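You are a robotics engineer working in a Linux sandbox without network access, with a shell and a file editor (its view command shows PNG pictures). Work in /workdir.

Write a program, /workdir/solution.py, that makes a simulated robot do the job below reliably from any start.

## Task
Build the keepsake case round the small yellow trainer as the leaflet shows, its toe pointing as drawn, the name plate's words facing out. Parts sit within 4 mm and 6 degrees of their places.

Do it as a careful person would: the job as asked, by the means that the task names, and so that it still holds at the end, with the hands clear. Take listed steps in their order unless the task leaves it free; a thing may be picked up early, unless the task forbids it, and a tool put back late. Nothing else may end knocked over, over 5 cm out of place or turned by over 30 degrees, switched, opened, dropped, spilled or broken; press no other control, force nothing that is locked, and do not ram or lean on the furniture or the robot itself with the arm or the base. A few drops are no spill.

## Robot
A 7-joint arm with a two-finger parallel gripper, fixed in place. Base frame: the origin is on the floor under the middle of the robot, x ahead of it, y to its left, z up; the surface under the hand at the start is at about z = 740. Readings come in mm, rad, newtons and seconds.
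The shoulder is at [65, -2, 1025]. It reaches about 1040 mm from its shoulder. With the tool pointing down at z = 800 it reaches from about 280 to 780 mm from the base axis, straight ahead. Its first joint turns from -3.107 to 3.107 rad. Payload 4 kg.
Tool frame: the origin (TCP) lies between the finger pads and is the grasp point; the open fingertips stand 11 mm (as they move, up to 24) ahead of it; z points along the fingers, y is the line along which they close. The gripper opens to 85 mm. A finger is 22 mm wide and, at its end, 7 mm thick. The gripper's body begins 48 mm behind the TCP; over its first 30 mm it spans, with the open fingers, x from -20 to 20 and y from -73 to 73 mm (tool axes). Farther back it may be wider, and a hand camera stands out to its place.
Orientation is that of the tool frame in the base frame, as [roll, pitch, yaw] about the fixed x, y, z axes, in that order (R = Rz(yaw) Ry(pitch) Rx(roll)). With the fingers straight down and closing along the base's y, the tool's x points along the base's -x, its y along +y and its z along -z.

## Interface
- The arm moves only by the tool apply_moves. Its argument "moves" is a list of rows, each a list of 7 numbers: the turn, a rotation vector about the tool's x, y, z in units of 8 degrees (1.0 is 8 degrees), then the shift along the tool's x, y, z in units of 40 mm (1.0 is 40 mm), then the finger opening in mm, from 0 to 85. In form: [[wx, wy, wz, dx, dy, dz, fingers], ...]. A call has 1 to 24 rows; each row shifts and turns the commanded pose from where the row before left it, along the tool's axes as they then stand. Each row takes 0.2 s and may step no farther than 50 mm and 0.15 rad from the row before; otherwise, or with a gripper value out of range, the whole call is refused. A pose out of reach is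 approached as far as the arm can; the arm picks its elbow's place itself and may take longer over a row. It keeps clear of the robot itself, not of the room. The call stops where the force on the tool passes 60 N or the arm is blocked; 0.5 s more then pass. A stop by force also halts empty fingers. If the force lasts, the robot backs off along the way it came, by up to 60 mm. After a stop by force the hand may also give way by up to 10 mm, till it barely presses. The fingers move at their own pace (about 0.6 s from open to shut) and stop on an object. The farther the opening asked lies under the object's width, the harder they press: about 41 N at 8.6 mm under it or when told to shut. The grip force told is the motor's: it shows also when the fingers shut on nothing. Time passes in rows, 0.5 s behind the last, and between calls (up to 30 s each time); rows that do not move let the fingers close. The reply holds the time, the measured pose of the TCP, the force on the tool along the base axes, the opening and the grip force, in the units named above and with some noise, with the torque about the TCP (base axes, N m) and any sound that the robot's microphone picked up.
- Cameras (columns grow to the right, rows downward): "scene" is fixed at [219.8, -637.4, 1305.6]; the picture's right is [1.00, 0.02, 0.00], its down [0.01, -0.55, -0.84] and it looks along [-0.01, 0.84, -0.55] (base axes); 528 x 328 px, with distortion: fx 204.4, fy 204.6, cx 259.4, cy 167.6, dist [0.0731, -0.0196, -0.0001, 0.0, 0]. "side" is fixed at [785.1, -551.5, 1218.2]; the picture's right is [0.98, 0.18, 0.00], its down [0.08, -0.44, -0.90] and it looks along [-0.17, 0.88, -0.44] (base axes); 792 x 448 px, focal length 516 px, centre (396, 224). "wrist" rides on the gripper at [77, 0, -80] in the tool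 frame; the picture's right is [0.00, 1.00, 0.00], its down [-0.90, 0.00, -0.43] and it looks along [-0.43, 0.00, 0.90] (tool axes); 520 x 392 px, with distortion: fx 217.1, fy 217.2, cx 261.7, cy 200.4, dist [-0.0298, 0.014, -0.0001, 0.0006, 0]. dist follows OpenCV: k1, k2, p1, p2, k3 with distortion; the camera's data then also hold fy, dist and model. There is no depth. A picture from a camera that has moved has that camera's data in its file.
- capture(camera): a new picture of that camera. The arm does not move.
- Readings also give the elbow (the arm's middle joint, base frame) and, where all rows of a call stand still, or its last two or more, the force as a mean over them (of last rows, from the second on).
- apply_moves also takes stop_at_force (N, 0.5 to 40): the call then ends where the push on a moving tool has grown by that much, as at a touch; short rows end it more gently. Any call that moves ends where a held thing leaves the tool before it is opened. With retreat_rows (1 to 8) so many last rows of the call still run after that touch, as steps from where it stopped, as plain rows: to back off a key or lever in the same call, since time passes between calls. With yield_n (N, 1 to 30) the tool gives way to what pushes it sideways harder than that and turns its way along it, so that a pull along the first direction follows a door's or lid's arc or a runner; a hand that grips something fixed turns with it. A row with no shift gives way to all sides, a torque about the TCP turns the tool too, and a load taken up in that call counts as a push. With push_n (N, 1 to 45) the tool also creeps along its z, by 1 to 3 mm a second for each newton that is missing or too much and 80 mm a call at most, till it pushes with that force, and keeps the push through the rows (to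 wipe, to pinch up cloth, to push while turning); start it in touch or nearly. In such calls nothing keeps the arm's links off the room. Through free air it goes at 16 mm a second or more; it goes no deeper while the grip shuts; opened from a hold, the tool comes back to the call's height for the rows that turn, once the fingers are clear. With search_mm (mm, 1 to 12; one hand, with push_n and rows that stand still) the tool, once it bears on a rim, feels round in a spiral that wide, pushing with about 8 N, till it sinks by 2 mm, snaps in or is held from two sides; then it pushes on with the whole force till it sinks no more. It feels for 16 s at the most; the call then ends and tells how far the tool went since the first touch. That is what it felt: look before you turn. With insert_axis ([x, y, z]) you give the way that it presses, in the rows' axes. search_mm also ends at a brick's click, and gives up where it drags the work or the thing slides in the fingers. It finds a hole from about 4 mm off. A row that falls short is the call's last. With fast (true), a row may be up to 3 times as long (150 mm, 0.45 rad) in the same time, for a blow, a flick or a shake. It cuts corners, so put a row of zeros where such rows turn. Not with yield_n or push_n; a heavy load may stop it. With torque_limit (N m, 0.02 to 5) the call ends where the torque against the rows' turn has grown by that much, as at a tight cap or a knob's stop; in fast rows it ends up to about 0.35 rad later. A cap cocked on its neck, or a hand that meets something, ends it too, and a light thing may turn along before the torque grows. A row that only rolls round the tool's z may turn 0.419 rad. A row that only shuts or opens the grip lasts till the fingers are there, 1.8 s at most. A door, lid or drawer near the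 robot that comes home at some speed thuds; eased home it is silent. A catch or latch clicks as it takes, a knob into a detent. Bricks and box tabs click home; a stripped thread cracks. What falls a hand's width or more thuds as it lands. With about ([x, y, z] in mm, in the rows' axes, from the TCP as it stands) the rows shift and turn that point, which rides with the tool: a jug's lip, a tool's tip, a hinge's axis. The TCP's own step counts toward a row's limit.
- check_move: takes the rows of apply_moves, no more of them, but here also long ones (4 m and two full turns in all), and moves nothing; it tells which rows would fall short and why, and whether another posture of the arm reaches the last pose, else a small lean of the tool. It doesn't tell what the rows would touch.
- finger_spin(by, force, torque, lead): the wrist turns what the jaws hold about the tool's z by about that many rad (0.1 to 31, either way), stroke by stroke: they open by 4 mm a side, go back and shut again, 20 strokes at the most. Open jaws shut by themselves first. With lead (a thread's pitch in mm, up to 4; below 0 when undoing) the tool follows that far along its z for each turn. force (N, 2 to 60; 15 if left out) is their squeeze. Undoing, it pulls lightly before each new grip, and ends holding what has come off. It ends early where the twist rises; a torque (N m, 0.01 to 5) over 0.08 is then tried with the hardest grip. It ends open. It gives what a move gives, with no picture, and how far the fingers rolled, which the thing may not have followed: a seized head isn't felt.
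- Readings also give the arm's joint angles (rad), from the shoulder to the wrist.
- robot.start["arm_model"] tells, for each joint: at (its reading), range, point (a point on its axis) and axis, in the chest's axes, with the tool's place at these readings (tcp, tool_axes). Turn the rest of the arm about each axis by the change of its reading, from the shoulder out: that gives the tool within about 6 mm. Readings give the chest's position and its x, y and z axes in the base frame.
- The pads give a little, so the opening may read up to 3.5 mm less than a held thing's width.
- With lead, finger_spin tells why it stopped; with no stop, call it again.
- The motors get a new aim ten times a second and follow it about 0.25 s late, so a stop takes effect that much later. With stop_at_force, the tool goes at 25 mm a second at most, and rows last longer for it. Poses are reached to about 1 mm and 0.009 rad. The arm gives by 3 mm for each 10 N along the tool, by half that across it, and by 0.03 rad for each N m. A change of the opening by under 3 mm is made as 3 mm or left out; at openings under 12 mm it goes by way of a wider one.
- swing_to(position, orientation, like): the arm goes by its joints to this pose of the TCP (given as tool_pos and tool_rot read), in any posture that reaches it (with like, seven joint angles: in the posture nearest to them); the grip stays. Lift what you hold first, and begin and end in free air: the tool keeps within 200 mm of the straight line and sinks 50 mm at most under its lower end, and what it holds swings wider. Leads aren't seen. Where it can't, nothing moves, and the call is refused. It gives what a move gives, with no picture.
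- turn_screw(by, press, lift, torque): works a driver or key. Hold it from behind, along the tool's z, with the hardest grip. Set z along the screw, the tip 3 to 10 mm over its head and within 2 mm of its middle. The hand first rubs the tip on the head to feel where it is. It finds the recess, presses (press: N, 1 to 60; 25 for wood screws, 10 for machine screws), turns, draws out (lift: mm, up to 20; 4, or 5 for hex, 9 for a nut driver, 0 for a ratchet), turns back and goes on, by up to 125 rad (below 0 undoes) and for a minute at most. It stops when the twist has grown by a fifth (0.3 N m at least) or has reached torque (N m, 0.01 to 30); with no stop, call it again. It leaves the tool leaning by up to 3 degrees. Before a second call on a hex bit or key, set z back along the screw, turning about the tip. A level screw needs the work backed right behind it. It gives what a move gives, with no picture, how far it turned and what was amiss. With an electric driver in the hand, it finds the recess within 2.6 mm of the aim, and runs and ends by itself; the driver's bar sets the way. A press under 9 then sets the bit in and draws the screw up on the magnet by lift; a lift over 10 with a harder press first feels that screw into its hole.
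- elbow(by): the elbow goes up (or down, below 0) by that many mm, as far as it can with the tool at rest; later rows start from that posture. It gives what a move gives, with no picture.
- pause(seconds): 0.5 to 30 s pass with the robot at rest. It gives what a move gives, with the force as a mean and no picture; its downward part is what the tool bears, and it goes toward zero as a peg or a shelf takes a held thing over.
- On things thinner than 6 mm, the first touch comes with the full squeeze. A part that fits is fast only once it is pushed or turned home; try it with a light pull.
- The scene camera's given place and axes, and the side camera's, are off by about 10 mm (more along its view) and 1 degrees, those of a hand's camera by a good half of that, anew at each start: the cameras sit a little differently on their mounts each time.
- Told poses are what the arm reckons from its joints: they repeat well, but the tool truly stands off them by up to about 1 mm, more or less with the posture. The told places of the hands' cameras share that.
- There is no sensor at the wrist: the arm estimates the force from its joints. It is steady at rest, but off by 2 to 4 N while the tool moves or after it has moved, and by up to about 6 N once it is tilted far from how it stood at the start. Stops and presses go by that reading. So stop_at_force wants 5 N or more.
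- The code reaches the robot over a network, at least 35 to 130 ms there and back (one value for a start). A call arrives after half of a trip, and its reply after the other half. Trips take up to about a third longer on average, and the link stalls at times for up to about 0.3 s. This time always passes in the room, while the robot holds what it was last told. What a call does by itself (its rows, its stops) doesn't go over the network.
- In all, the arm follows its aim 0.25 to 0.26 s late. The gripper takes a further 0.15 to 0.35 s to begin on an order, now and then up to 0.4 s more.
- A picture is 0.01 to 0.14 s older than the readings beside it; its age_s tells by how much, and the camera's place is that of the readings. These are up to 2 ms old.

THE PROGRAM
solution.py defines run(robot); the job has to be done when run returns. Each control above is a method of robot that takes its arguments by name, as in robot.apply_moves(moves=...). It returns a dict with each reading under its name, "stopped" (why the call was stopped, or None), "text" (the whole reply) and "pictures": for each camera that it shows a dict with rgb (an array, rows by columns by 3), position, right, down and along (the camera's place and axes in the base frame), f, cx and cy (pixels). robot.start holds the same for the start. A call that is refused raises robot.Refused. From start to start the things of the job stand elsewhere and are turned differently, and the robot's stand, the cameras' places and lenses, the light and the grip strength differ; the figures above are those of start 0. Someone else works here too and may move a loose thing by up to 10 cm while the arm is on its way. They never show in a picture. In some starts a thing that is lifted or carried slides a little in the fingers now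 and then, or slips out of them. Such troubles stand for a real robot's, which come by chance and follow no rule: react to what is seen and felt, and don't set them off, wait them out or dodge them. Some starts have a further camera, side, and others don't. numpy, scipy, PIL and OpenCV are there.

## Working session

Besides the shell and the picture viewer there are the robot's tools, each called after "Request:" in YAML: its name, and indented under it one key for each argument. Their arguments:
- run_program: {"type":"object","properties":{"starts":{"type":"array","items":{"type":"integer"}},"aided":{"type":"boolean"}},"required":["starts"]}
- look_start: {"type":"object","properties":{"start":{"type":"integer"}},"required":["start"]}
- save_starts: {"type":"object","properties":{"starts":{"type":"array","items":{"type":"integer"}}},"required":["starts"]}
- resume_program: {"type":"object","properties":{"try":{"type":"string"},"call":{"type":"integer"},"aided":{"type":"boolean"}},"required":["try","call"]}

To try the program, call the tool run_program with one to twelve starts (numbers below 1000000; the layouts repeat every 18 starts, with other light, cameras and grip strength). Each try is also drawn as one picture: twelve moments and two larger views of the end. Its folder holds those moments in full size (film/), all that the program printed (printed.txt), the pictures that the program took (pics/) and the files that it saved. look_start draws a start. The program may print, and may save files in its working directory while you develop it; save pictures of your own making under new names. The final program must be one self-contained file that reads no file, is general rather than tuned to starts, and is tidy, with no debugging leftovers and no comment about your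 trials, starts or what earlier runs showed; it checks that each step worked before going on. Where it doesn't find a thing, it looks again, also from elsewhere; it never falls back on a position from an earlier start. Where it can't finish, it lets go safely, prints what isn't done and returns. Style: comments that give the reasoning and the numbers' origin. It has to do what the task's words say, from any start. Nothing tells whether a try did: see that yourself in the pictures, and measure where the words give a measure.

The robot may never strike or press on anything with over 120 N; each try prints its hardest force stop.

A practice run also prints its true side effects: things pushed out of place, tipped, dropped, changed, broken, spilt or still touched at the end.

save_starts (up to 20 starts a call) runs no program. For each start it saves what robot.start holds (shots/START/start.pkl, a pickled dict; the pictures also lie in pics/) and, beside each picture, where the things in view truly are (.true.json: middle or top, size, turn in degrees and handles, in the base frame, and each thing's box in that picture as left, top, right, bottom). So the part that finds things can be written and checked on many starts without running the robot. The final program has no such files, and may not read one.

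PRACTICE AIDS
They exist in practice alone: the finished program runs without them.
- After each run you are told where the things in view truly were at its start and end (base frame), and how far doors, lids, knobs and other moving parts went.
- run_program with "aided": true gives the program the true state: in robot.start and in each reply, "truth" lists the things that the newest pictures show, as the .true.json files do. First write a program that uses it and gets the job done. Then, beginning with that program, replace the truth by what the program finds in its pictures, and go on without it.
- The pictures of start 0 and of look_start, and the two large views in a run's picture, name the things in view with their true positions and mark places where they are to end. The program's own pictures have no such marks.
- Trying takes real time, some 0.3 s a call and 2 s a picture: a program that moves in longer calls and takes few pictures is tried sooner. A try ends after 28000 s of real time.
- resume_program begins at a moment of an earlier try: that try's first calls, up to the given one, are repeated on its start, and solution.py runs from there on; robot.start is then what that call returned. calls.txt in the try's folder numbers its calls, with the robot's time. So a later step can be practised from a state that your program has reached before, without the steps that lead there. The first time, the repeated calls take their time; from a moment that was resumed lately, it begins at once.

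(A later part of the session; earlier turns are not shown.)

```bash
cd /workdir; cat src/g_bench.py
```

```text
# --------------------------------------------------------------------------- getting about

class Bench:
    """The arm among the things: what it sees of them, and the ways that keep clear of them."""

    TOP = Boxes.of((-1500, 1500, -1500, 1500, TABLE - 50, TABLE))

    def __init__(self, robot):
        self.robot, self.arm = robot, Arm(robot)
        self.mount = told_mount(robot.start['pictures']['wrist'], self.arm.pose)
        self.cast, self.overviews = None, []
        others, self.parts = kit()
        self.base, self.rack, self.board, self.leaflet = others
        self.things = others + self.parts

    @property
    def held(self):
        return next((part for part in self.parts if part.bearer is self.arm), None)

    def solids(self, but=(), opaque=False):
        """The boxes of all that is known and not in the hand."""
        return sum((thing.shape.solids.at(thing.pose) for thing in self.things
                    if thing.local is not None and thing.bearer is not self.arm and thing not in but
                    and not (opaque and thing.shape.glass)), Boxes())

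    def load(self):
        """The hand with what it holds, in the tool frame."""
        held = self.held
        return hand(self.arm.gap) + (held.shape.solids.at(held.local) if held else Boxes())

    @property
    def safe(self):
        """The height above which only the leaflet is in the way, wherever things are moved to."""
        return max([TRAY + 118] + [part.pose[2, 3] for part in self.parts if part.bearer is self.base]) + 25

    # ---- ways

    def column(self, pose, load, height):
        """Poses up from `pose` till `load` is above `height`; they bend in where the reach ends."""
        poses, rise = [pose], height - load.at(pose).heights[0]
        count = max(0, int(np.ceil(rise / 25)))
        inward = turn(z=self.arm.bearing(pose[:3, 3]))[:3, 0] * -3
        for _ in range(count):
            pose = shift(z=rise / count) @ pose
            while self.arm.spare_reach(pose) < min(8, self.arm.spare_reach(shift(*inward) @ pose)):
                pose = shift(*inward) @ pose
            poses.append(pose)
        return poses

    def swing_room(self, postures, load):
        """The least gap on a swing by the joints through these postures."""
        solids = self.solids() + self.TOP
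        return min(load.at(self.arm.forward(joints)[0]).gap(solids)
                   for one, two in zip(postures, postures[1:])
                   for joints in np.linspace(one, two, 3 + int(np.abs(two - one).max() / 0.06)))

    def travel(self, goal):
        """Straight up, over everything and straight down to `goal`, feeling for a touch there."""
        load = self.load()
        self.checked(self.arm.line(*self.column(self.arm.aim, load, self.safe + 10)[1:]))
        down = self.column(goal, load, self.safe + 10)[::-1]
        ends = [self.arm.aim, down[0]]
        postures = [np.array(self.arm.reading['joint angles']), self.arm.posture(down[0])]
        # A swing bulges and sags; if the plain one comes near anything, go higher and further in.
        routes = []
        for rise, inward in ((0, 0), (40, 40), (80, 100), (140, 180)):
            stops = [shift(*turn(z=self.arm.bearing(end[:3, 3]))[:2, 0] * -min(
                inward, np.linalg.norm(end[:2, 3]) - 400), rise) @ end for end in ends if rise]
            joints = [self.arm.posture(stop) for stop in stops] + postures[1:]
            routes.append((self.swing_room(postures[:1] + joints, load), stops + ends[1:], joints))
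            if routes[-1][0] >= min([22] + [load.at(end).gap(self.solids()) - 4 for end in ends]):
                break
        room, stops, joints = max(routes, key=lambda route: route[0])
        if room < 4:
            raise Trouble('there is no clear way for the hand')
        for stop, posture in zip(stops, joints):
            self.checked(self.arm.swing(stop, posture))
        self.checked(self.arm.line(*down[1:], stop_at_force=10))

    def checked(self, stopped):
        """For a move through what should be free air."""
        held = self.held
        if held and ('left the tool' in (stopped or '') or not held.grip.holds(self.arm.gap)):
            note('slipped', held, six_of(held.pose), six_of(held.taken_from[0]))
            held.put(*held.taken_from)
            raise Trouble(f'the {held.name} slipped out of the fingers')
        if stopped:
            raise Trouble(f'the arm was stopped on its way ({stopped})')

    # ---- pictures

    def shoot(self):
        """A picture at rest, as it may be 0.14 s older than the arm's reading."""
        self.arm.rest_a_moment()
        return View(self.robot.capture(camera='wrist')['pictures']['wrist'], self.arm.pose, self.arm.gap)

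    def past_the_load(self, view):
        held = self.held
        return view.behind(held.shape.solids.at(held.pose)) if held and not held.shape.glass else view

    def gaze(self):
        """The camera's best line of sight past the fingers and what they hold, in the tool frame."""
        # The fingers fill the picture's lower part; the rest is centred 10 degrees off the tool's z.
        lines = np.array([turn(y=out)[:3, 2] for out in (-10, -3, 4, 10)])
        held, eye = self.held, self.mount[:3, 3]
        if held is None:
            return lines[0]
        return lines[held.shape.solids.at(held.local).hide(eye, eye + 300 * lines, slack=-8).argmin()]

    def look_at(self, point, headings, lean=0.0, higher=0.0):
        """A view of a point from over everything, from the nearest pose to those asked for."""
        load, solids, options, gaze = self.load(), self.solids(), [], self.gaze()
        for heading, aside, out, more in itertools.product(
                headings, (0, -25, 25, -50, 50), (0, 15, 30, 45, 60), (0, 40, 80)):
            pose = pointing_down(heading + aside, lean - out)
            sight = pose[:3, :3] @ gaze
            pose[:3, 3] = point - pose[:3, :3] @ self.mount[:3, 3]
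            back = (self.safe + 10 + higher + more - load.at(pose).heights[0]) / -sight[2]
            pose[:3, 3] -= back * sight
            roll = abs(self.arm.roll(pose))
            if self.arm.spare_reach(pose) > 10 and roll < 140 and 0 < back < 700:
                options.append((abs(aside) / 25 + out / 15 + more / 40 + roll / 200, pose))
        for _, pose in sorted(options, key=lambda option: option[0]):
            if load.at(pose).gap(solids) > 25:
                self.travel(pose)
                view = self.shoot()
                if not self.held:
                    self.overviews.append(view)
                return self.past_the_load(view)
        raise Trouble('there is no place to look from')

    def look_round(self, point, higher=0.0):
        """Two views of a point, from sides at right angles."""
        return [self.look_at(point, [self.arm.bearing(point) + side], higher=higher) for side in (-45, 45)]

    # ---- finding things

    def fit(self, thing, views, pose=None, hunt=3.0, **options):
        pose, shape = thing.pose if pose is None else pose, thing.shape
        options.setdefault('spread', shape.spread)
        fit = Fit(shape.edges, shape.solids, pose, self.solids([thing], opaque=True), views, self.mount,
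                  pose @ shape.foot, hunt=hunt, **options)
        fit.good = fit.support >= shape.enough and fit.weakest >= 0.6 * shape.enough
        return fit

    def spot(self, thing, views, middle, radius, marks=()):
        """A loose thing's rough pose by its colours, and how well they agree."""
        marks, middle = thing.shape.marks + list(marks), np.r_[middle[:2], thing.level]
        pose, _ = search(marks, views, self.mount, self.cast, middle, radius, range(0, 360, 5), 5)
        return search(marks, views, self.mount, self.cast, pose[:3, 3], 16, yaw_of(pose) + np.arange(-6, 7), 2)

    def settle(self, thing, views, pose, hunt=5.0):
        """The best fit near a rough pose, or near one of its twins if that is clearly better."""
        # Any one way of closing in may be caught by a wrong edge; bold outlines allow a second one.
        ways = [dict(hunt=hunt)] + [dict(hunt=0, reaches=(12, 8, 5, 3))] * (thing.bearer is None)
        fits = [max((self.fit(thing, views, self.fit(thing, views, pose @ turn(z=angle), **way).pose, hunt - 3)
                     for way in ways), key=lambda fit: fit.support) for angle in (0, *thing.shape.twins)]
        note('twins', thing.name, [round(float(fit.support), 2) for fit in fits])
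        return max(fits, key=lambda fit: fit.support + 0.1 * (fit is fits[0]))

    def confirm(self, thing, views):
        """Whether the base or a tray is about where it was; if so, it is measured afresh."""
        if thing is self.base and self.parts[-1].bearer is thing:
            return True   # the lid hides it
        fit = self.fit(thing, views)
        note('confirm', thing, fit)
        if fit.good:
            thing.put(shift(*fit.pose[:2, 3], thing.level) @ turn(z=yaw_of(fit.pose)))
        return fit.good

    def survey(self):
        """Find everything: first from high up, then, with the camera's mount known, exactly."""
        loose = [thing for thing in self.things if thing.level]
        views = []
        # A view takes in some 100 degrees; the later rounds look further out and from elsewhere.
        for bearings, radius in (((70, 45, 20, -5), 400), ((95, -30, -55), 400), ((-15, 10, 35, 60), 500)):
            for bearing in bearings:
                self.travel(turn(z=bearing) @ shift(radius, 0, 1130) @ pointing_down(0, -35))
                views.append(self.shoot())
            self.cast = table_chroma(views)
            middle = np.mean([view.tool[:2, 3] for view in views], axis=0) * 1.6
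            found = {thing: self.spot(thing, views, middle, 560, thing.marks) for thing in loose}
            missing = [thing.name for thing in loose if found[thing][1] < 0.6]
            note('survey', {t.name: (six_of(p)[[0, 1, 5]].round(), round(float(s), 2)) for t, (p, s) in found.items()})
            if not missing:
                break
        else:
            raise Trouble(f'not found: {", ".join(missing)}')
        for thing in loose:
            thing.put(found[thing][0])
        for part in self.parts:
            if part.holder:
                part.put(part.holder.pose @ part.home, part.holder)
        views += self.calibrate(views)
        for thing in loose[1:]:
            fit = self.settle(thing, views, self.spot(thing, views, thing.pose[:3, 3], 40, thing.marks)[0])
            note('settled', thing, fit)
            thing.put(fit.pose)
        for tray in (self.rack, self.board):
            self.turn_right_way(tray, views)

    def turn_right_way(self, tray, views):
        """A tray's outline fits both ways round; the right one is that in which its parts show."""
        poses, shown = [tray.pose, tray.pose @ turn(z=180)], []
        for pose in poses:
            tray.put(pose)
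            shown.append(sum(self.fit(part, views).support for part in self.parts if part.bearer is tray))
        note('right way', tray.name, np.array(shown))
        tray.put(poses[np.argmax(shown)])

    def calibrate(self, far_views):
        """Measure the base and the camera's mount together, from four sides; returns those views.

        Turned about the base, an error of the mount moves round with the hand, and so shows.
        """
        point = self.base.pose[:3, 3]
        views = [self.look_at(point, [self.arm.bearing(point) + side]) for side in (-130, -45, 45, 130)]
        free = dict(spread=(10, 10, 0, 0, 0, 3), mount_spread=(6, 6, 6, 0.7, 0.7, 0.7))
        others = self.solids([self.base], opaque=True)
        # The felt comes first, as its bold outline can be caught from far off.
        felt = Fit(BASE.edges[:4], BASE.solids, self.base.pose, others, views + far_views, self.mount,
                   self.base.pose, reaches=(24, 16, 10, 6, 3), **free)
        fit = max((Fit(BASE.edges, BASE.solids, pose, others, views + far_views, felt.mount, pose, **free)
                   for pose in (felt.pose, felt.pose @ turn(z=180))), key=lambda fit: fit.support)
        note('calibrated', self.base, fit, six_of(inv(self.mount) @ fit.mount))
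        if fit.support < 0.8:
            raise Trouble('the views of the base do not agree')
        self.mount = fit.mount
        self.base.put(fit.pose)
        return views

    def find_again(self, thing):
        """Look for a loose thing that isn't where it was; it may have been moved by 100 mm."""
        point = thing.pose[:3, 3]
        views = []
        for higher, radius in ((80, 140), (180, 300)):
            views += self.look_round(point, higher)
            pose, _ = self.spot(thing, views, point, radius)
            if thing.shape in (RACK, BOARD) and abs(wrap(yaw_of(pose) - yaw_of(thing.pose))) > 90:
                pose = pose @ turn(z=180)
            fit = self.settle(thing, views, pose)
            note('found again', thing, fit)
            if fit.good:
                return thing.put(fit.pose)
        raise Trouble(f'the {thing.name} is not to be found')
```

```bash
cd /workdir; cat src/h_job.py
```

```text
# --------------------------------------------------------------------------- the job

class Job(Bench):
    """Takes each part from where it stands to its place in the case."""

    LIFT = 28.0    # out of a holder, whose rails are 18 mm high, with room to spare
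    HOVER = 18.0   # over the point where a part begins to go in; it may have slid down in the fingers
    # A hole draws a part in from about 1.3 mm off, so these offsets cover nearly 4 mm all round.
    NUDGES = [(0, 0)] + [turn(z=360 * k / count)[:2, 0] * radius
                         for radius, count in ((1.3, 6), (2.6, 10)) for k in range(count)]

    # ---- choosing a grip

    def costs(self, part, cases):
        """The (grip, place) pairs, and how awkward each is for the arm with the case at `cases`."""
        pairs = list(itertools.product([part.grip] if part is self.held else part.grips, part.places))
        taking = [grip.cost + (0 if part is self.held else self.arm.strain(part.pose @ grip.pose, self.LIFT))
                  for grip, _ in pairs]
        tools = cases[..., None, :, :] @ np.array([place @ grip.pose for grip, place in pairs])
        return pairs, taking + self.arm.strain(tools, part.entry + self.HOVER)

    def plan(self, part):
        """Choose a grip and a place, minding the room round the hand at both ends."""
        solids, best, choice = self.solids([part]) + self.TOP, np.inf, None
        pairs, costs = self.costs(part, self.base.pose)
        for k in np.argsort(costs):
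            if costs[k] >= best:
                break
            grip, place = pairs[k]
            shape = hand(grip.opening) + fingers(grip.width)
            ends = [self.base.pose @ place] + ([] if part is self.held else [part.pose])
            room = min(shape.at(pose).gap(solids, 15) for end in ends
                       for pose in self.column(end @ grip.pose, shape, self.safe))
            if room > 1.5 and costs[k] + 12 / room < best:
                best, choice = costs[k] + 12 / room, pairs[k]
        if choice is None:
            raise Trouble(f'no grip on the {part.name} is both within reach and clear')
        part.grip, part.place = choice
        note('plan', part, round(float(best), 1), six_of(part.grip.pose))

    def handy_case(self):
        """Where the base should stand for all its places to be well within reach."""
        case = self.base.pose
        outward = turn(z=self.arm.bearing(case[:3, 3]))[:3, :3]
        grid = np.arange(-120, 61, 6), np.arange(-30, 31, 15), np.arange(-32, 33, 4)
        moves = np.array(list(itertools.product(*grid)))

        def moved(move):
            return shift(*outward @ (*move[:2], 0)) @ case @ turn(z=move[2])

        cases = np.array([moved(move) for move in moves])
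        # A cost of 4 is still easy. A slide may end a step of the grid short, so those count too.
        strain = sum(np.clip(self.costs(part, cases)[1].min(1) - 4, 0, 100) for part in self.parts
                     if part.bearer is not self.base and part is not self.held)
        strain = maximum_filter(strain.reshape([len(ticks) for ticks in grid]), (3, 1, 3)).ravel()
        # Beyond 5 cm or 30 degrees the base would count as out of place: only as a last resort.
        way, yaw = np.hypot(moves[:, 0], moves[:, 1]), np.abs(moves[:, 2])
        effort = (way + yaw > 0) + way / 60 + yaw / 40 + 20 * ((way > 44) | (yaw > 26))
        solids = self.solids([self.base] + [part for part in self.parts if part.bearer is self.base])
        for move in moves[np.argsort(strain + effort)]:
            if not move.any() or min(BASE.solids.at(moved(move * share)).gap(solids) for share in (1, 0.5)) > 6:
                return moved(move)

    # ---- taking

    def locate(self, part):
        """Measure a part where it stands, after making sure of what it stands in; returns the views."""
        for _ in range(3):
            if part.holder and part.bearer is part.holder:
                part.put(part.holder.pose @ part.home, part.holder)
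            point, yaw = part.shape.solids.at(part.pose).middle[0], yaw_of(part.pose)
            if part.bearer is None:
                views = self.look_round(point)
            else:
                views = [self.look_at(point, [yaw - 90, yaw + 90], -45 if part.shape is PLATE else 0)]
            if part.bearer is None or self.confirm(part.bearer, views):
                fit = self.settle(part, views, part.pose, 3)
                note('located', part, fit)
                if fit.good:
                    part.put(fit.pose, part.bearer)
                    if part.shape is PLATE and self.faces_back(part, views[0]):
                        part.put(part.pose @ turn(z=180), part.bearer)
                    return views
            self.find_again(part.bearer or part)
        raise Trouble(f'the {part.name} is not where the kit keeps it')

    def faces_back(self, plate, view):
        """Whether the words are on the plate's +y side: they stand on grey, its back is bare brass."""
        side = np.sign(carry(inv(plate.pose), view.eye(self.mount))[1])
        face = [[(x, 1.5 * side, z) for x in range(-20, 21, 2)] for z in range(-15, -6, 2)]
        yellow = np.median(sample(chroma(view), view.pixels(carry(plate.pose, face), self.mount))[..., 1])
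        note('brass', side, round(float(yellow - self.cast[1]), 2), carry(inv(plate.pose), view.eye(self.mount)))
        return (yellow - self.cast[1] > 0.6) == (side < 0)

    def upright(self, part):
        """A part's pose once the pads have squared it: a leaning sheet stands up on its foot."""
        if part.shape is LID:
            return part.pose
        foot = part.pose @ part.shape.foot
        return shift(*foot[:3, 3]) @ turn(z=yaw_of(foot)) @ inv(part.shape.foot)

    def pick(self, part):
        """Take a part by the planned grip and lift it clear of what it stood in."""
        arm = self.arm
        views = self.locate(part)
        self.plan(part)
        grip, shape = part.grip, hand(part.grip.opening)
        above = part.shape.solids.at(part.pose).heights[1] + 15
        arm.fingers(grip.opening)
        self.travel(self.column(self.upright(part) @ grip.pose, shape, above)[-1])
        # A last look, from close by: it may have been moved while the arm was on its way.
        view = self.shoot()
        fit = self.fit(part, views + [view], hunt=0)
        near = self.fit(part, [view], fit.pose, hunt=0)
        note('before the grip', part, fit, near)
        if not (fit.good and near.support > 0.8 * part.shape.enough):
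            raise Trouble(f'the {part.name} is no longer where it was seen')
        part.put(fit.pose, part.bearer)
        self.checked(arm.line(*self.column(self.upright(part) @ grip.pose, shape, above)[::-1],
                              speed=40, stop_at_force=8))
        arm.fingers(max(0, grip.width - 15))
        arm.rest_a_moment()
        gap = arm.gap
        if not grip.holds(gap):
            arm.fingers(grip.opening)
            raise Trouble(f'the fingers shut to {gap} mm on the {part.name}')
        if part.bearer is not self.base:
            part.taken_from = self.upright(part), part.bearer
        # The pads centre the part and square it; only in their plane does it stay as it stood.
        off = six_of(inv(arm.pose) @ self.upright(part) @ grip.pose) * (1, 0, 1, 0, 1, 0)
        part.put(arm.pose @ step(off) @ inv(grip.pose), arm)
        fit = self.in_hand(part, self.shoot())
        part.as_gripped = fit.change[:6] if fit.support > 0.6 else np.zeros(6)
        note('gripped', part, gap, off, fit)
        self.checked(arm.line(shift(z=self.LIFT) @ arm.aim, speed=30))

    # ---- placing

    def in_hand(self, part, view):
        """Fit a held part: it can slide and turn in the plane of the pads."""
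        frame = view.tool @ shift(z=fingertip(part.grip.width) - 11)
        return Fit(part.shape.edges, part.shape.solids, view.tool @ part.local, Boxes(), [view], self.mount,
                   frame, (3, 0.3, 3, 0.3, 3, 0.3), hunt=4)

    def follow_slide(self, part):
        """Allow for a slide in the fingers. Set against the fit at the grip, the model's errors cancel."""
        fit = self.in_hand(part, self.shoot())
        slide = (fit.change[:6] - part.as_gripped) * (1, 0, 1, 0, 1, 0)
        note('in hand', part, slide, fit)
        if fit.support > 0.6 and (np.abs(slide) > 1 + 2 * fit.doubt[:6]).any():
            note('SLID', part, slide)
            part.put(fit.frame @ step(slide) @ inv(fit.frame) @ part.pose, self.arm)

    def see_case(self, sides=(-90, 90)):
        """A view of the case from over its middle, in which it is measured or from which it is sought."""
        for _ in range(2):
            view = self.look_at(self.base.pose[:3, 3], yaw_of(self.base.pose) + np.array(sides))
            if self.confirm(self.base, [view]):
                return view
            self.find_again(self.base)
        raise Trouble('the case is not seen')

    def hover(self, part):
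        """Bring a part over its place, and measure the case from there unless the lid hides it."""
        for _ in range(4):
            self.plan(part)
            self.travel(shift(z=part.entry + self.HOVER) @ self.base.pose @ part.place @ inv(part.local))
            view = self.shoot()
            note('hover', part)
            self.checked(None)
            if part.shape is LID or self.confirm(self.base, [self.past_the_load(view)]):
                return
            self.find_again(self.base)
        raise Trouble('the case is not seen from over its place')

    def lower(self, goal, speed):
        """Move a held part till it is there or meets something; the reading is up to 4 N off."""
        self.arm.line(goal, speed=speed, stop_at_force=9)
        self.checked(None)

    def feel_down(self, part, place, entry, aside, clear):
        """Go `aside` of a place at the height `clear`, and down till the part rests; returns its height."""
        arm = self.arm
        goal = place @ shift(*aside) @ inv(part.local)

        def height():
            return part.pose[2, 3] - place[2, 3]

        if height() < clear:
            self.checked(arm.line(shift(z=goal[2, 3] + clear - arm.aim[2, 3]) @ arm.aim, speed=20))
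        self.lower(shift(z=clear) @ goal, 15)
        arm.rest_a_moment()
        # The joints stop a little short of their aim, and stay so on the way down.
        goal = shift(*(arm.aim - arm.pose)[:2, 3] * 0.7) @ goal
        self.lower(shift(z=max(entry - 7, -3)) @ goal, 8)
        if entry > 7 and (not arm.reading['stopped'] or height() < entry / 2):
            # 3 mm beyond its place the arm presses with about 5 N.
            self.lower(shift(z=-3) @ goal, 20 if entry > 20 else 8)
        note('felt', part, np.array(aside), height(), arm.force)
        return height()

    def seat(self, part, place, entry):
        """Put a held part `entry` deep into a place; where it lands on the rim, try a little aside."""
        home = min(entry / 2, 20)
        height = self.feel_down(part, place, entry, (0, 0), entry + self.HOVER - 5)
        if height < home:
            return
        # It is on the rim, or it is home and has slid down in the fingers: a touch well beside the
        # opening, where there is only rim, tells by how much.
        slide = self.feel_down(part, place, entry, (0, -6), entry + min(height + 4, self.HOVER)) - entry
        part.put(shift(z=-np.clip(slide, 0, self.HOVER)) @ part.pose, self.arm)
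        if not any(self.feel_down(part, place, entry, nudge, entry + 4) < home for nudge in self.NUDGES):
            raise Trouble(f'the {part.name} does not go in')

    def draw_case_near(self, wall):
        """Slide the base by its wall, still in the hand, where some of its places are hard to reach."""
        move = self.handy_case() @ inv(self.base.pose)
        note('handy', six_of(inv(self.base.pose) @ move @ self.base.pose))
        if not np.allclose(move, np.eye(4)):
            self.arm.line(move @ self.arm.aim, speed=15, stop_at_force=20)
            case = wall.pose @ inv(wall.place)
            self.base.put(shift(*case[:2, 3], FLOOR) @ turn(z=yaw_of(case)))

    def release(self, part, pose, bearer):
        """Let go of a part that rests at `pose`, and rise clear of it."""
        arm = self.arm
        part.put(pose, bearer)
        arm.fingers(part.grip.width + 12)
        clear = part.shape.solids.at(pose).heights[1] + 25
        self.checked(arm.line(*self.column(arm.aim, self.load(), clear)[1:], speed=50))

    def verify(self, part):
        """See that a part sits in its place, with a millimetre and two degrees to spare."""
        views = [self.see_case()]
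        # A pane barely shows there; but it was felt to go down its whole height between the posts.
        if part.shape.glass:
            return
        for last in (False, True):
            fit = self.fit(part, views)
            off = six_of(inv(part.pose) @ fit.pose)
            note('placed', part, fit, off)
            if fit.good and np.linalg.norm(off[:3]) < 3 and np.linalg.norm(off[3:]) < 4:
                return
            if not last:
                views.append(self.see_case((0, 180)))
        if fit.good:
            part.put(fit.pose, self.base)
        raise Trouble(f'the {part.name} is not seen in its place')

    def put_back(self):
        """Set what is in the hand down where it stood at first."""
        part = self.held
        pose, bearer = part.taken_from
        self.travel(shift(z=part.sunk + self.HOVER) @ pose @ inv(part.local))
        self.seat(part, pose, part.sunk)
        self.release(part, pose, bearer)

    def build_in(self, part, attempts=6):
        """One step of the leaflet; after a trouble it goes on from whatever state things are in."""
        second_go = False
        for _ in range(attempts):
            try:
                # What has failed twice in one grip gets a new one.
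                if self.held and second_go:
                    self.put_back()
                second_go = self.held is part
                if not second_go:
                    if part.shape is LID and part.taken_from:   # in the hand, it will hide the case
                        self.see_case()
                    self.pick(part)
                self.hover(part)
                # The camera sees a held pane edge-on, and the trainer squashed.
                if second_go and not part.shape.glass and part.shape is not TRAINER:
                    self.follow_slide(part)
                self.seat(part, self.base.pose @ part.place, part.entry)
                if part.shape is WALL:
                    self.draw_case_near(part)
                self.release(part, self.base.pose @ part.place, self.base)
                return self.verify(part)
            except Trouble as trouble:
                print(f'Trouble with the {part.name}: {trouble}.')
        raise Trouble(f'the {part.name} could not be put in')

    def stand_clear(self):
        """Leave nothing in the hand, and the hand above everything."""
        try:
            if self.held:
                self.put_back()
            self.arm.line(*self.column(self.arm.aim, self.load(), self.safe + 10)[1:])
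        except Trouble as trouble:
            print(f'While clearing up: {trouble}.')


def run(robot):
    job = Job(robot)
    to_do = list(job.parts)
    try:
        job.survey()
        while to_do:
            job.build_in(to_do[0])
            to_do.pop(0)
        print('The case is built.')
    except Trouble as trouble:
        print(f'Stopped: {trouble}. Not in place: {", ".join(part.name for part in to_do)}.')
    job.stand_clear()
```

```bash
cd /workdir; for f in dev/tail.py dev/drop.py dev/exp_drop.py dev/vw.py dev/mk.sh dev/lg.sh dev/ed.py dev/plan.py; do echo "#### $f"; cat $f; done; ls; ls runs 2>/dev/null | head -30; df -h . | tail -1
```

```text
#### dev/tail.py

# ---- development tail (never in the final program)
import pickle as _pk, time as _time
np.set_printoptions(precision=2, suppress=True, linewidth=220)
_D = dict(job=None, views=[], truth={}, seen={})
_NAMES = {'base':'oak case base','rack':'pane rack','board':'case lid board','leaflet':'leaflet','back wall':'case back wall','left post':'grooved post','right post':'grooved post','trainer':'small yellow trainer','left pane':'short pane','right pane':'short pane','long pane':'long pane','name plate':'name plate','lid':'oak case lid'}
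_CENTRE = {'base':(0,-10.6,-9.5),'rack':(0,0,4.5),'board':(0,0,3.5),'leaflet':(0,96,132),'back wall':(0,0,-57.5),'left post':(0,0,-57.5),'right post':(0,0,-57.5),'trainer':(-.75,-.85,36.5),'left pane':(0,0,-50),'right pane':(0,0,-50),'long pane':(0,0,-50),'name plate':(0,0,-15),'lid':(0,0,-18)}
_LOG=open('log.txt','w')
def _log(*a): print(*a,file=_LOG,flush=True)
def _err(thing, pose):
    L=[t for t in _D.get('last_truth') or [] if t['name']==_NAMES[thing.name]]
    if not L: return ''
    c=carry(pose,_CENTRE[thing.name]); t=min(L,key=lambda t:np.linalg.norm(c-t['centre']))
    e=(t['centre']-c)@pose[:3,:3]; per=90 if 'post' in thing.name or thing.name in('rack','board') else 180
    return ' TRUE-EST[%.1f %.1f %.1f yaw %.1f tilt %s]'%(*e,(t['yaw']-yaw_of(pose)+per/2)%per-per/2,t['tilt'])
def note(tag,*a):
    job=_D['job']; out=[]; thing=None
    for x in a:
        if isinstance(x,Thing): thing=x; out.append(x.name)
        elif isinstance(x,Fit): out.append('{sup %.2f/%.2f n%d d %s ±%s%s}'%(x.support,x.weakest,len(x.hits),np.round(x.change[:6],1),np.round(x.doubt[:6],1),_err(thing,x.pose) if thing and tag!='gripped' or thing and x is a[-1] else ''))
        elif isinstance(x,float): out.append('%.1f'%x)
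        else: out.append(str(x))
    if thing is not None and tag in('in hand','gripped','hover'): out.append('believed'+_err(thing,thing.pose))
    (print if tag in('SLID','slipped') else id if 0 else (lambda *a:0))(tag,*out)
    _log('%6.1f v%d %s:'%(job.arm.reading.get('clock',0),len(_D['views'])-1,tag),*out)
class _Spy:
    def __init__(s,r): s._r=r; s.start=r.start; s.Refused=r.Refused
    def __getattr__(s,n):
        f=getattr(s._r,n)
        def call(**k):
            r=f(**k)
            if r.get('stopped') or r.get('sound'): _log('   [%s] %.1f stopped=%s sound=%s F=%s gap=%s'%(n,r.get('clock',0),r.get('stopped'),r.get('sound'),r.get('wrist_force'),r.get('finger_gap')))
            if n=='capture':
                _D['last_truth']=r.get('truth'); _D['pic']=r['pictures']
                job=_D['job']; held=job.held
                _D['views'].append(dict(pic=r['pictures'],tool=job.arm.pose,gap=job.arm.gap,truth=r.get('truth'),mount=job.mount,held=held and (held.name,held.local),things={t.name:t.pose for t in job.things if t.local is not None},clock=job.arm.reading.get('clock')))
                for t in r.get('truth') or []:
                    L=_D['seen'].setdefault(t['name'],[])
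                    if not any(np.linalg.norm(np.subtract(t['centre'],u['centre']))<3 for u in L):
                        if len(L)>=(2 if t['name'] in('grooved post','short pane') else 1) and not(held and _NAMES[held.name]==t['name']): _log('   TRUTH NEW',t['name'],t['centre'],t['yaw'],t['tilt'],'was',L[-1]['centre'],L[-1]['yaw'])
                        L.append(t)
            return r
        return call
import builtins; _print=builtins.print
def print(*a,file=None,**k):
    _print(*a,file=_LOG,flush=True)
    if file is None: _print(*a)
_init=Bench.__init__
def _init2(self,robot): _D['job']=self; _init(self,robot)
Bench.__init__=_init2
_run=run
def run(robot):
    t=_time.process_time()
    try: _run(_Spy(robot))
    finally:
        print('cpu %.0f'%(_time.process_time()-t)); _pk.dump(_D['views'],open('views.pkl','wb'))
#### dev/drop.py

# ---- practice only: emulate a slip by opening the fingers on the way
_rng=None; _armed={}
_swing=Arm.swing
def _swing2(self,pose,joints,halvings=3):
    job=_D['job']; held=job.held
    if held is None or not _armed.get(held.name): return _swing(self,pose,joints,halvings)
    f=_armed[held.name].pop(0); f=f*f*(3-2*f); q0=np.array(self.reading['joint angles'])
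    n=int(np.linalg.norm((pose-self.aim)[:3,3])/25)+int(np.abs(joints-q0).max()/.14)+2
    c0=self.aim[:3,3]-self.forward(q0)[0][:3,3]; c1=pose[:3,3]-self.forward(joints)[0][:3,3]
    P=[shift(*(c0*(1-t)+c1*t))@self.forward(q0+(joints-q0)*t)[0] for t in np.linspace(0,1,n+1)[1:]]
    k=max(0,min(int(f*n)-2,n-2))
    if k: self.line(*P[:k],speed=200)
    self.opening=held.grip.width+14; self.line(*P[k:k+4],speed=150)
    print('DROP',held.name,round(f,2)); self.reading=dict(self.reading,stopped='the held thing left the tool')
    self.aim=self.pose
    return self.reading['stopped']
Arm.swing=_swing2
#### dev/exp_drop.py

def _run(robot):
    job=Job(robot); job.survey()
    rng=np.random.default_rng(int(abs(robot.start['tool_pos'][0]*1000+job.base.pose[0,3])))
    names=['left pane','right pane','long pane','name plate'] if rng.random()<KIND else ['back wall','left post','right post','trainer','lid']
    for part in job.parts:
        if part.name not in names:
            if names[0]=='back wall' or part.name=='lid': continue
            job.build_in(part); continue
        try:
            _armed[part.name]=[rng.uniform(.12,1)]
            job.pick(part); refs=[v for v in job.overviews[-3:]]
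            job.hover(part); print('no drop?')
        except Trouble as t:
            if 'slipped' not in str(t): print(t); continue
            drop=job.arm.pose; part.local=part.bearer=None
            for ref in refs[-2:] if part.holder else refs:
                job.arm.fingers(ref.opening); job.travel(ref.tool); job.shoot()
                note('retake',part,[i for i,d in enumerate(_D['views']) if d['pic']['wrist']['rgb'] is ref.rgb][0],drop[:3,3])
            job.arm.fingers(85)
            vs=job.look_round(np.r_[drop[:2,3],760],60)
            L=[t for t in _D['last_truth'] if t['name']==_NAMES[part.name] and np.linalg.norm(np.subtract(t['centre'][:2],drop[:2,3]))<300]
            print([(t['centre'],t['yaw'],t['tilt']) for t in L])
            note('near',part)
            job.look_at(job.base.pose[:3,3],yaw_of(job.base.pose)+np.array([-90,90]))
#### dev/vw.py
exec(open('/workdir/dev/off.py').read())
import re
_t=open('/workdir/dev/tail.py').read()
exec(_t[_t.index('_NAMES'):_t.index('_LOG=')])
def views(run):
    L=pickle.load(open(f'/workdir/runs/{run}/views.pkl','rb')); out=[]
    for d in L:
        v=View(d['pic']['wrist'],d['tool'],d['gap']); v.d=d; out.append(v)
    return out
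def lines(run):
    f=f'/workdir/runs/{run}/log.txt'
    if not os.path.exists(f): f=f'/workdir/runs/{run}/printed.txt'
    out=[]
    for l in open(f):
        m=re.match(r'\s*([\d.]+) v(\d+) ([^:]+): (.*)',l)
        if m: out.append((int(m[2]),m[3],m[4]))
    return out
def find(run,tag,name): return [k for k,t,r in lines(run) if t==tag and r.startswith(name)]
def terr(v,name,pose):
    L=[t for t in v.d['truth'] or [] if t['name']==_NAMES[name]]
    if not L: return np.full(5,np.nan)
    c=carry(pose,_CENTRE[name]); t=min(L,key=lambda t:np.linalg.norm(c-t['centre']))
    per=90 if 'post' in name or name in('rack','board') else 180
    return np.r_[(t['centre']-c)@pose[:3,:3],(t['yaw']-yaw_of(pose)+per/2)%per-per/2,t['tilt']]
SH={t.name:t.shape for g in kit() for t in g}
def others(v,name):
    h=v.d['held'] and v.d['held'][0]
    return sum((SH[n].solids.at(p) for n,p in v.d['things'].items() if n not in(name,h) and not SH[n].glass),Boxes())
#### dev/mk.sh
#!/bin/bash
cd /workdir; cat src/[a-z]_*.py dev/tail.py > solution.py; python3 -m py_compile solution.py && wc -l solution.py
#### dev/lg.sh
#!/bin/bash
# lg.sh run pattern [n]
grep -E "$2" /workdir/runs/$1/log.txt | sed -e 's/±\[[^]]*\]//g' -e 's/  */ /g' -e 's/TRUE-EST/E/g' -e 's/\[ /[/g' | cut -c1-${4:-210} | head -${3:-60}
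#### dev/ed.py
def sub(f,a,b):
    f='/workdir/src/'+f if not f.startswith('/') else f
    s=open(f).read(); assert s.count(a)==1,(f,a,s.count(a)); open(f,'w').write(s.replace(a,b))
#### dev/plan.py
exec(open('/workdir/dev/vw.py').read())
def note(*a): pass
class Fake:
    def __init__(s,k): s.start=pickle.load(open(f'/workdir/shots/{k}/start.pkl','rb'))
def setup(k):
    T=truth(k); j=Job(Fake(k)); j.base.put(T['base']); j.rack.put(T['rack']); j.board.put(T['board'])
    if os.path.exists(f'/workdir/runs/013_start{k}'):
        run=f'013_start{k}'; j.leaflet.put(views(run)[find(run,'located','back wall')[0]].d['things']['leaflet'])
    elif 'leaflet' in T:
        L=T['leaflet']; L=L if abs(wrap(yaw_of(L)+45))<90 else L@turn(z=180); j.leaflet.put(L@shift(y=-96))
    for p in j.parts:
        if p.holder: p.put(p.holder.pose@p.home,p.holder)
    j.parts[3].put(T['shoe']); j.parts[8].put(T['lid']); return j
def state(run,k):
    """a Job as it was at view k"""
    n=int(run.split('start')[1]); V=views(run); v=V[k]; j=Job(Fake(n%18)); j.mount=v.d['mount']; a=j.arm
    a.reading=dict(a.reading,tool_pos=v.tool[:3,3],tool_rot=Rotation.from_matrix(v.tool[:3,:3]).as_euler('xyz'),finger_gap=v.d['gap']); a.reading['joint angles']=a.posture(v.tool); a.aim=v.tool
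    T=v.d['things']
    for t in j.things:
        if t.name in T: t.put(T[t.name])
    for p in j.parts:
        if v.d['held'] and v.d['held'][0]==p.name:
            p.put(p.pose,a); p.grip=min(p.grips,key=lambda g:np.abs(g.pose@p.local-np.eye(4)).sum())
        elif any(np.linalg.norm((j.base.pose@q-p.pose)[:3,3])<5 for q in p.places): p.put(p.pose,j.base)
        elif p.holder: p.put(p.pose,p.holder)
    j.cast=table_chroma(V[:4]); return j,V
__pycache__
dev
pics
runs
shots
solution.py
src
src_v1
src_v2
start0
summary.txt
002_start1
003_start1
004_start1
005_start1
006_start1
007_start1
008_start1
009_start11
009_start13
009_start2
009_start5
009_start8
009_start9
010_start1
011_start1
012_start1
013_start0
013_start10
013_start11
013_start12
013_start2
013_start3
013_start4
013_start5
013_start6
013_start7
013_start8
013_start9
014_start18
014_start20
/dev/vda        252G  4.6G   77G   6% /
```

```bash
cd /workdir; grep -n "" runs/016_start40/log.txt | tail -28 | sed -e 's/±\[[^]]*\]//g' -e 's/  */ /g' | cut -c1-200; for s in 36 43 45 46; do echo "== $s"; grep -B3 -A1 "slipped:" runs/016_start$s/log.txt | sed -e 's/±\[[^]]*\]//g' -e 's/  */ /g' | cut -c1-220; done
```

```text
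108: [apply_moves] 497.0 stopped=stopped in row 7: the force on the tool changed by as much as was asked; the commanded pose now lies on the row's line, as far along as the tool got sound=None F=[0.2,
109: 497.0 v36 felt: right pane [-1.3 0. ] 18.1 [ 0.2 -0.2 -1.6]
110: [apply_moves] 501.8 stopped=stopped in row 7: the force on the tool changed by as much as was asked; the commanded pose now lies on the row's line, as far along as the tool got sound=None F=[2.0,
111: 501.8 v36 felt: right pane [-0.65 -1.13] 18.4 [2. 2.1 0.2]
112: [apply_moves] 506.6 stopped=stopped in row 7: the force on the tool changed by as much as was asked; the commanded pose now lies on the row's line, as far along as the tool got sound=None F=[1.5,
113: 506.6 v36 felt: right pane [ 0.65 -1.13] 18.0 [1.5 1.5 0.6]
114: [apply_moves] 511.7 stopped=stopped in row 7: the force on the tool changed by as much as was asked; the commanded pose now lies on the row's line, as far along as the tool got sound=None F=[0.4,
115: 511.7 v36 felt: right pane [2.6 0. ] 18.3 [0.4 0.4 1.2]
116: [apply_moves] 516.6 stopped=stopped in row 7: the force on the tool changed by as much as was asked; the commanded pose now lies on the row's line, as far along as the tool got sound=None F=[1.1,
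117: 516.6 v36 felt: right pane [2.1 1.53] 18.1 [ 1.1 -0.6 0.3]
118: [apply_moves] 521.4 stopped=stopped in row 7: the force on the tool changed by as much as was asked; the commanded pose now lies on the row's line, as far along as the tool got sound=None F=[0.3,
119: 521.4 v36 felt: right pane [0.8 2.47] 18.3 [ 0.3 -0.6 -0.4]
120: [apply_moves] 526.3 stopped=stopped in row 7: the force on the tool changed by as much as was asked; the commanded pose now lies on the row's line, as far along as the tool got sound=None F=[0.5,
121: 526.3 v36 felt: right pane [-0.8 2.47] 18.0 [ 0.5 -1.3 -1.4]
122: [apply_moves] 531.4 stopped=stopped in row 7: the force on the tool changed by as much as was asked; the commanded pose now lies on the row's line, as far along as the tool got sound=None F=[0.3,
123: 531.4 v36 felt: right pane [-2.1 1.53] 18.2 [ 0.3 -0.1 -0.5]
124: [apply_moves] 536.3 stopped=stopped in row 7: the force on the tool changed by as much as was asked; the commanded pose now lies on the row's line, as far along as the tool got sound=None F=[-0.4
125: 536.3 v36 felt: right pane [-2.6 0. ] 18.1 [-0.4 -0.8 0.4]
126: [apply_moves] 541.2 stopped=stopped in row 7: the force on the tool changed by as much as was asked; the commanded pose now lies on the row's line, as far along as the tool got sound=None F=[0.5,
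127: 541.2 v36 felt: right pane [-2.1 -1.53] 18.2 [ 0.5 -0.7 0.2]
128: [apply_moves] 546.2 stopped=stopped in row 7: the force on the tool changed by as much as was asked; the commanded pose now lies on the row's line, as far along as the tool got sound=None F=[0.4,
129: 546.2 v36 felt: right pane [-0.8 -2.47] 18.2 [0.4 0. 0.5]
130: [apply_moves] 551.1 stopped=stopped in row 7: the force on the tool changed by as much as was asked; the commanded pose now lies on the row's line, as far along as the tool got sound=None F=[3.0,
131: 551.1 v36 felt: right pane [ 0.8 -2.47] 18.0 [ 3. 1.2 -0.3]
132: [apply_moves] 556.3 stopped=stopped in row 7: the force on the tool changed by as much as was asked; the commanded pose now lies on the row's line, as far along as the tool got sound=None F=[2.1,
133: 556.3 v36 felt: right pane [ 2.1 -1.53] 18.3 [2.1 0.1 0. ]
134:While clearing up: the right pane does not go in.
135:cpu 40
== 36
 245.2 v20 plan: right post 0.8 [ -0. 0. -9.58 127.28 127.28 0. ]
 [apply_moves] 246.6 stopped=stopped in row 5: the held thing left the tool; the commanded pose is now the measured one sound=None F=[-1.8, 0.9, -1.8] gap=2.3
slipped right post [704.73 82.52 946.74 0.09 0.06 -46.51] [704.91 82.65 867.34 0. 0. -46.37]
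 246.6 v20 slipped: right post [704.73 82.52 946.74 0.09 0.06 -46.51] [704.91 82.65 867.34 0. 0. -46.37]
Trouble with the right post: the right post slipped out of the fingers.
== 43
 104.0 v10 plan: back wall 4.4 [ 0. 0. -12.03 180. 0. 0. ]
 [swing_to] 113.3 stopped=the held thing left the tool; the commanded pose is now the measured one sound=None F=[1.5, -0.2, -0.4] gap=0.0
slipped back wall [ 630.28 301.98 1015.78 -0.21 0.26 -127.48] [352.94 561.13 867.78 0. 0. 43.87]
 113.3 v10 slipped: back wall [ 630.28 301.98 1015.78 -0.21 0.26 -127.48] [352.94 561.13 867.78 0. 0. 43.87]
Trouble with the back wall: the back wall slipped out of the fingers.
== 45
 102.9 v10 plan: back wall 0.9 [ -0. -0. -12.03 0. 180. 0. ]
 [swing_to] 112.4 stopped=the held thing left the tool; the commanded pose is now the measured one sound=None F=[0.6, 0.5, -0.3] gap=0.0
slipped back wall [ 478.85 232.77 1017.75 -0.11 0.24 -131.99] [230.07 481.09 867.95 0. 0. 41.96]
 112.4 v10 slipped: back wall [ 478.85 232.77 1017.75 -0.11 0.24 -131.99] [230.07 481.09 867.95 0. 0. 41.96]
Trouble with the back wall: the back wall slipped out of the fingers.
== 46
 215.4 v20 plan: right post 0.8 [ -0. 0. -9.58 127.28 127.28 0. ]
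 [apply_moves] 224.0 stopped=stopped in row 5: the held thing left the tool; the commanded pose is now the measured one sound=None F=[-0.5, -2.6, 0.8] gap=2.0
slipped right post [397.32 283.26 958.62 -0.12 0.03 -61.7 ] [636.02 91.71 867.42 0. 0. -42.01]
 224.0 v20 slipped: right post [397.32 283.26 958.62 -0.12 0.03 -61.7 ] [636.02 91.71 867.42 0. 0. -42.01]
Trouble with the right post: the right post slipped out of the fingers.
```

View /workdir/start0/pics/000_side.png

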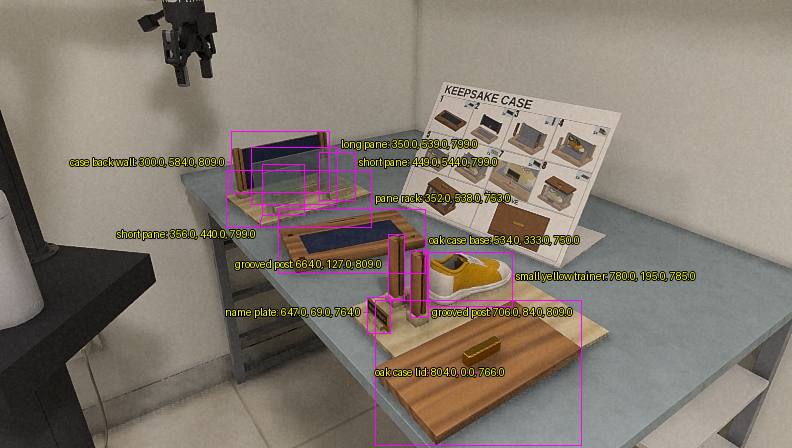

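```bash
cd /workdir; grep -n "" runs/016_start40/log.txt | sed -n '72,103p' | sed -e 's/±\[[^]]*\]//g' -e 's/  */ /g' -e 's/the force on the tool changed.*got/F/' | cut -c1-170
```

```text
72: 359.0 v32 confirm: base {sup 0.98/0.98 n190 d [-0.6 -0.8 -0.6 0. 0. 0.1] }
73: 370.9 v32 felt: left pane [0 0] -0.6 [0. 0.3 2.5]
74: 378.4 v33 confirm: base {sup 0.94/0.90 n184 d [ 0.8 0.5 -0.2 0. 0. -0. ] }
75: 386.8 v34 confirm: rack {sup 1.00/1.00 n74 d [-0.3 -0.3 -0.9 0. 0. -0. ] }
76: 386.8 v34 twins: right pane [0.92]
77: 386.8 v34 located: right pane {sup 0.92/0.92 n103 d [ 0. 0. -0.1 0. 0. -0. ] }
78: 386.8 v34 plan: right pane 4.6 [ -4.44 0. -12.8 177.27 0. 31.26]
79: 395.8 v35 before the grip: right pane {sup 0.95/0.95 n209 d [ 0.1 -0.1 -0.1 -0.1 0. -0. ] } {sup 0.94/0.93 n108 d [ 0.1 -0.2 0. -0.1 0. 0. ] }
80: 402.3 v36 gripped: right pane 3.1 [ 0. 0. -0.39 0. 0.12 0. ] {sup 0.81/0.78 n43 d [-0.4 0.1 1.5 -0.2 0.4 -0.1] } believed
81: 404.0 v36 plan: right pane 4.5 [ -4.44 0. -12.8 177.27 0. 31.26]
82: [apply_moves] 412.7 stopped=stopped in row 2: F sound=None F=[0.8, -0.5, -1.9] gap=2.7
83:Trouble with the right pane: the arm was stopped on its way (stopped in row 2: F).
84: 412.7 v36 plan: right pane 4.5 [ -4.44 0. -12.8 177.27 0. 31.26]
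85: [apply_moves] 416.0 stopped=stopped in row 2: F sound=None F=[-0.3, 0.8, -0.5] gap=3.1
86:Trouble with the right pane: the arm was stopped on its way (stopped in row 2: F).
87: [apply_moves] 426.4 stopped=stopped in row 10: F sound=None F=[0.3, 0.8, -2.4] gap=3.1
88:Trouble with the right pane: the arm was stopped on its way (stopped in row 10: F).
89: [apply_moves] 435.4 stopped=stopped in row 10: F sound=None F=[0.8, -0.2, -1.8] gap=2.7
90:Trouble with the right pane: the arm was stopped on its way (stopped in row 10: F).
91: [apply_moves] 444.4 stopped=stopped in row 10: F sound=None F=[-0.9, 1.6, -1.4] gap=2.7
92:Trouble with the right pane: the arm was stopped on its way (stopped in row 10: F).
93: [apply_moves] 453.4 stopped=stopped in row 10: F sound=None F=[0.5, -0.3, 1.0] gap=2.7
94:Trouble with the right pane: the arm was stopped on its way (stopped in row 10: F).
95:Stopped: the right pane could not be put in. Not in place: right pane, long pane, name plate, lid.
96: [apply_moves] 466.0 stopped=stopped in row 6: F sound=None F=[1.7, 2.0, 0.5] gap=2.7
97: 466.0 v36 felt: right pane [0 0] 31.3 [1.7 2. 0.5]
98: [apply_moves] 471.5 stopped=stopped in row 8: F sound=None F=[-0.6, 0.8, 1.2] gap=3.1
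99: 471.5 v36 felt: right pane [ 0 -6] 31.0 [-0.6 0.8 1.2]
100: [apply_moves] 477.1 stopped=stopped in row 7: F sound=None F=[-0.2, -0.7, 0.1] gap=2.7
101: 477.1 v36 felt: right pane [0 0] 18.4 [-0.2 -0.7 0.1]
102: [apply_moves] 482.1 stopped=stopped in row 7: F sound=None F=[0.4, 1.9, -0.2] gap=2.7
103: 482.1 v36 felt: right pane [1.3 0. ] 18.3 [ 0.4 1.9 -0.2]
```

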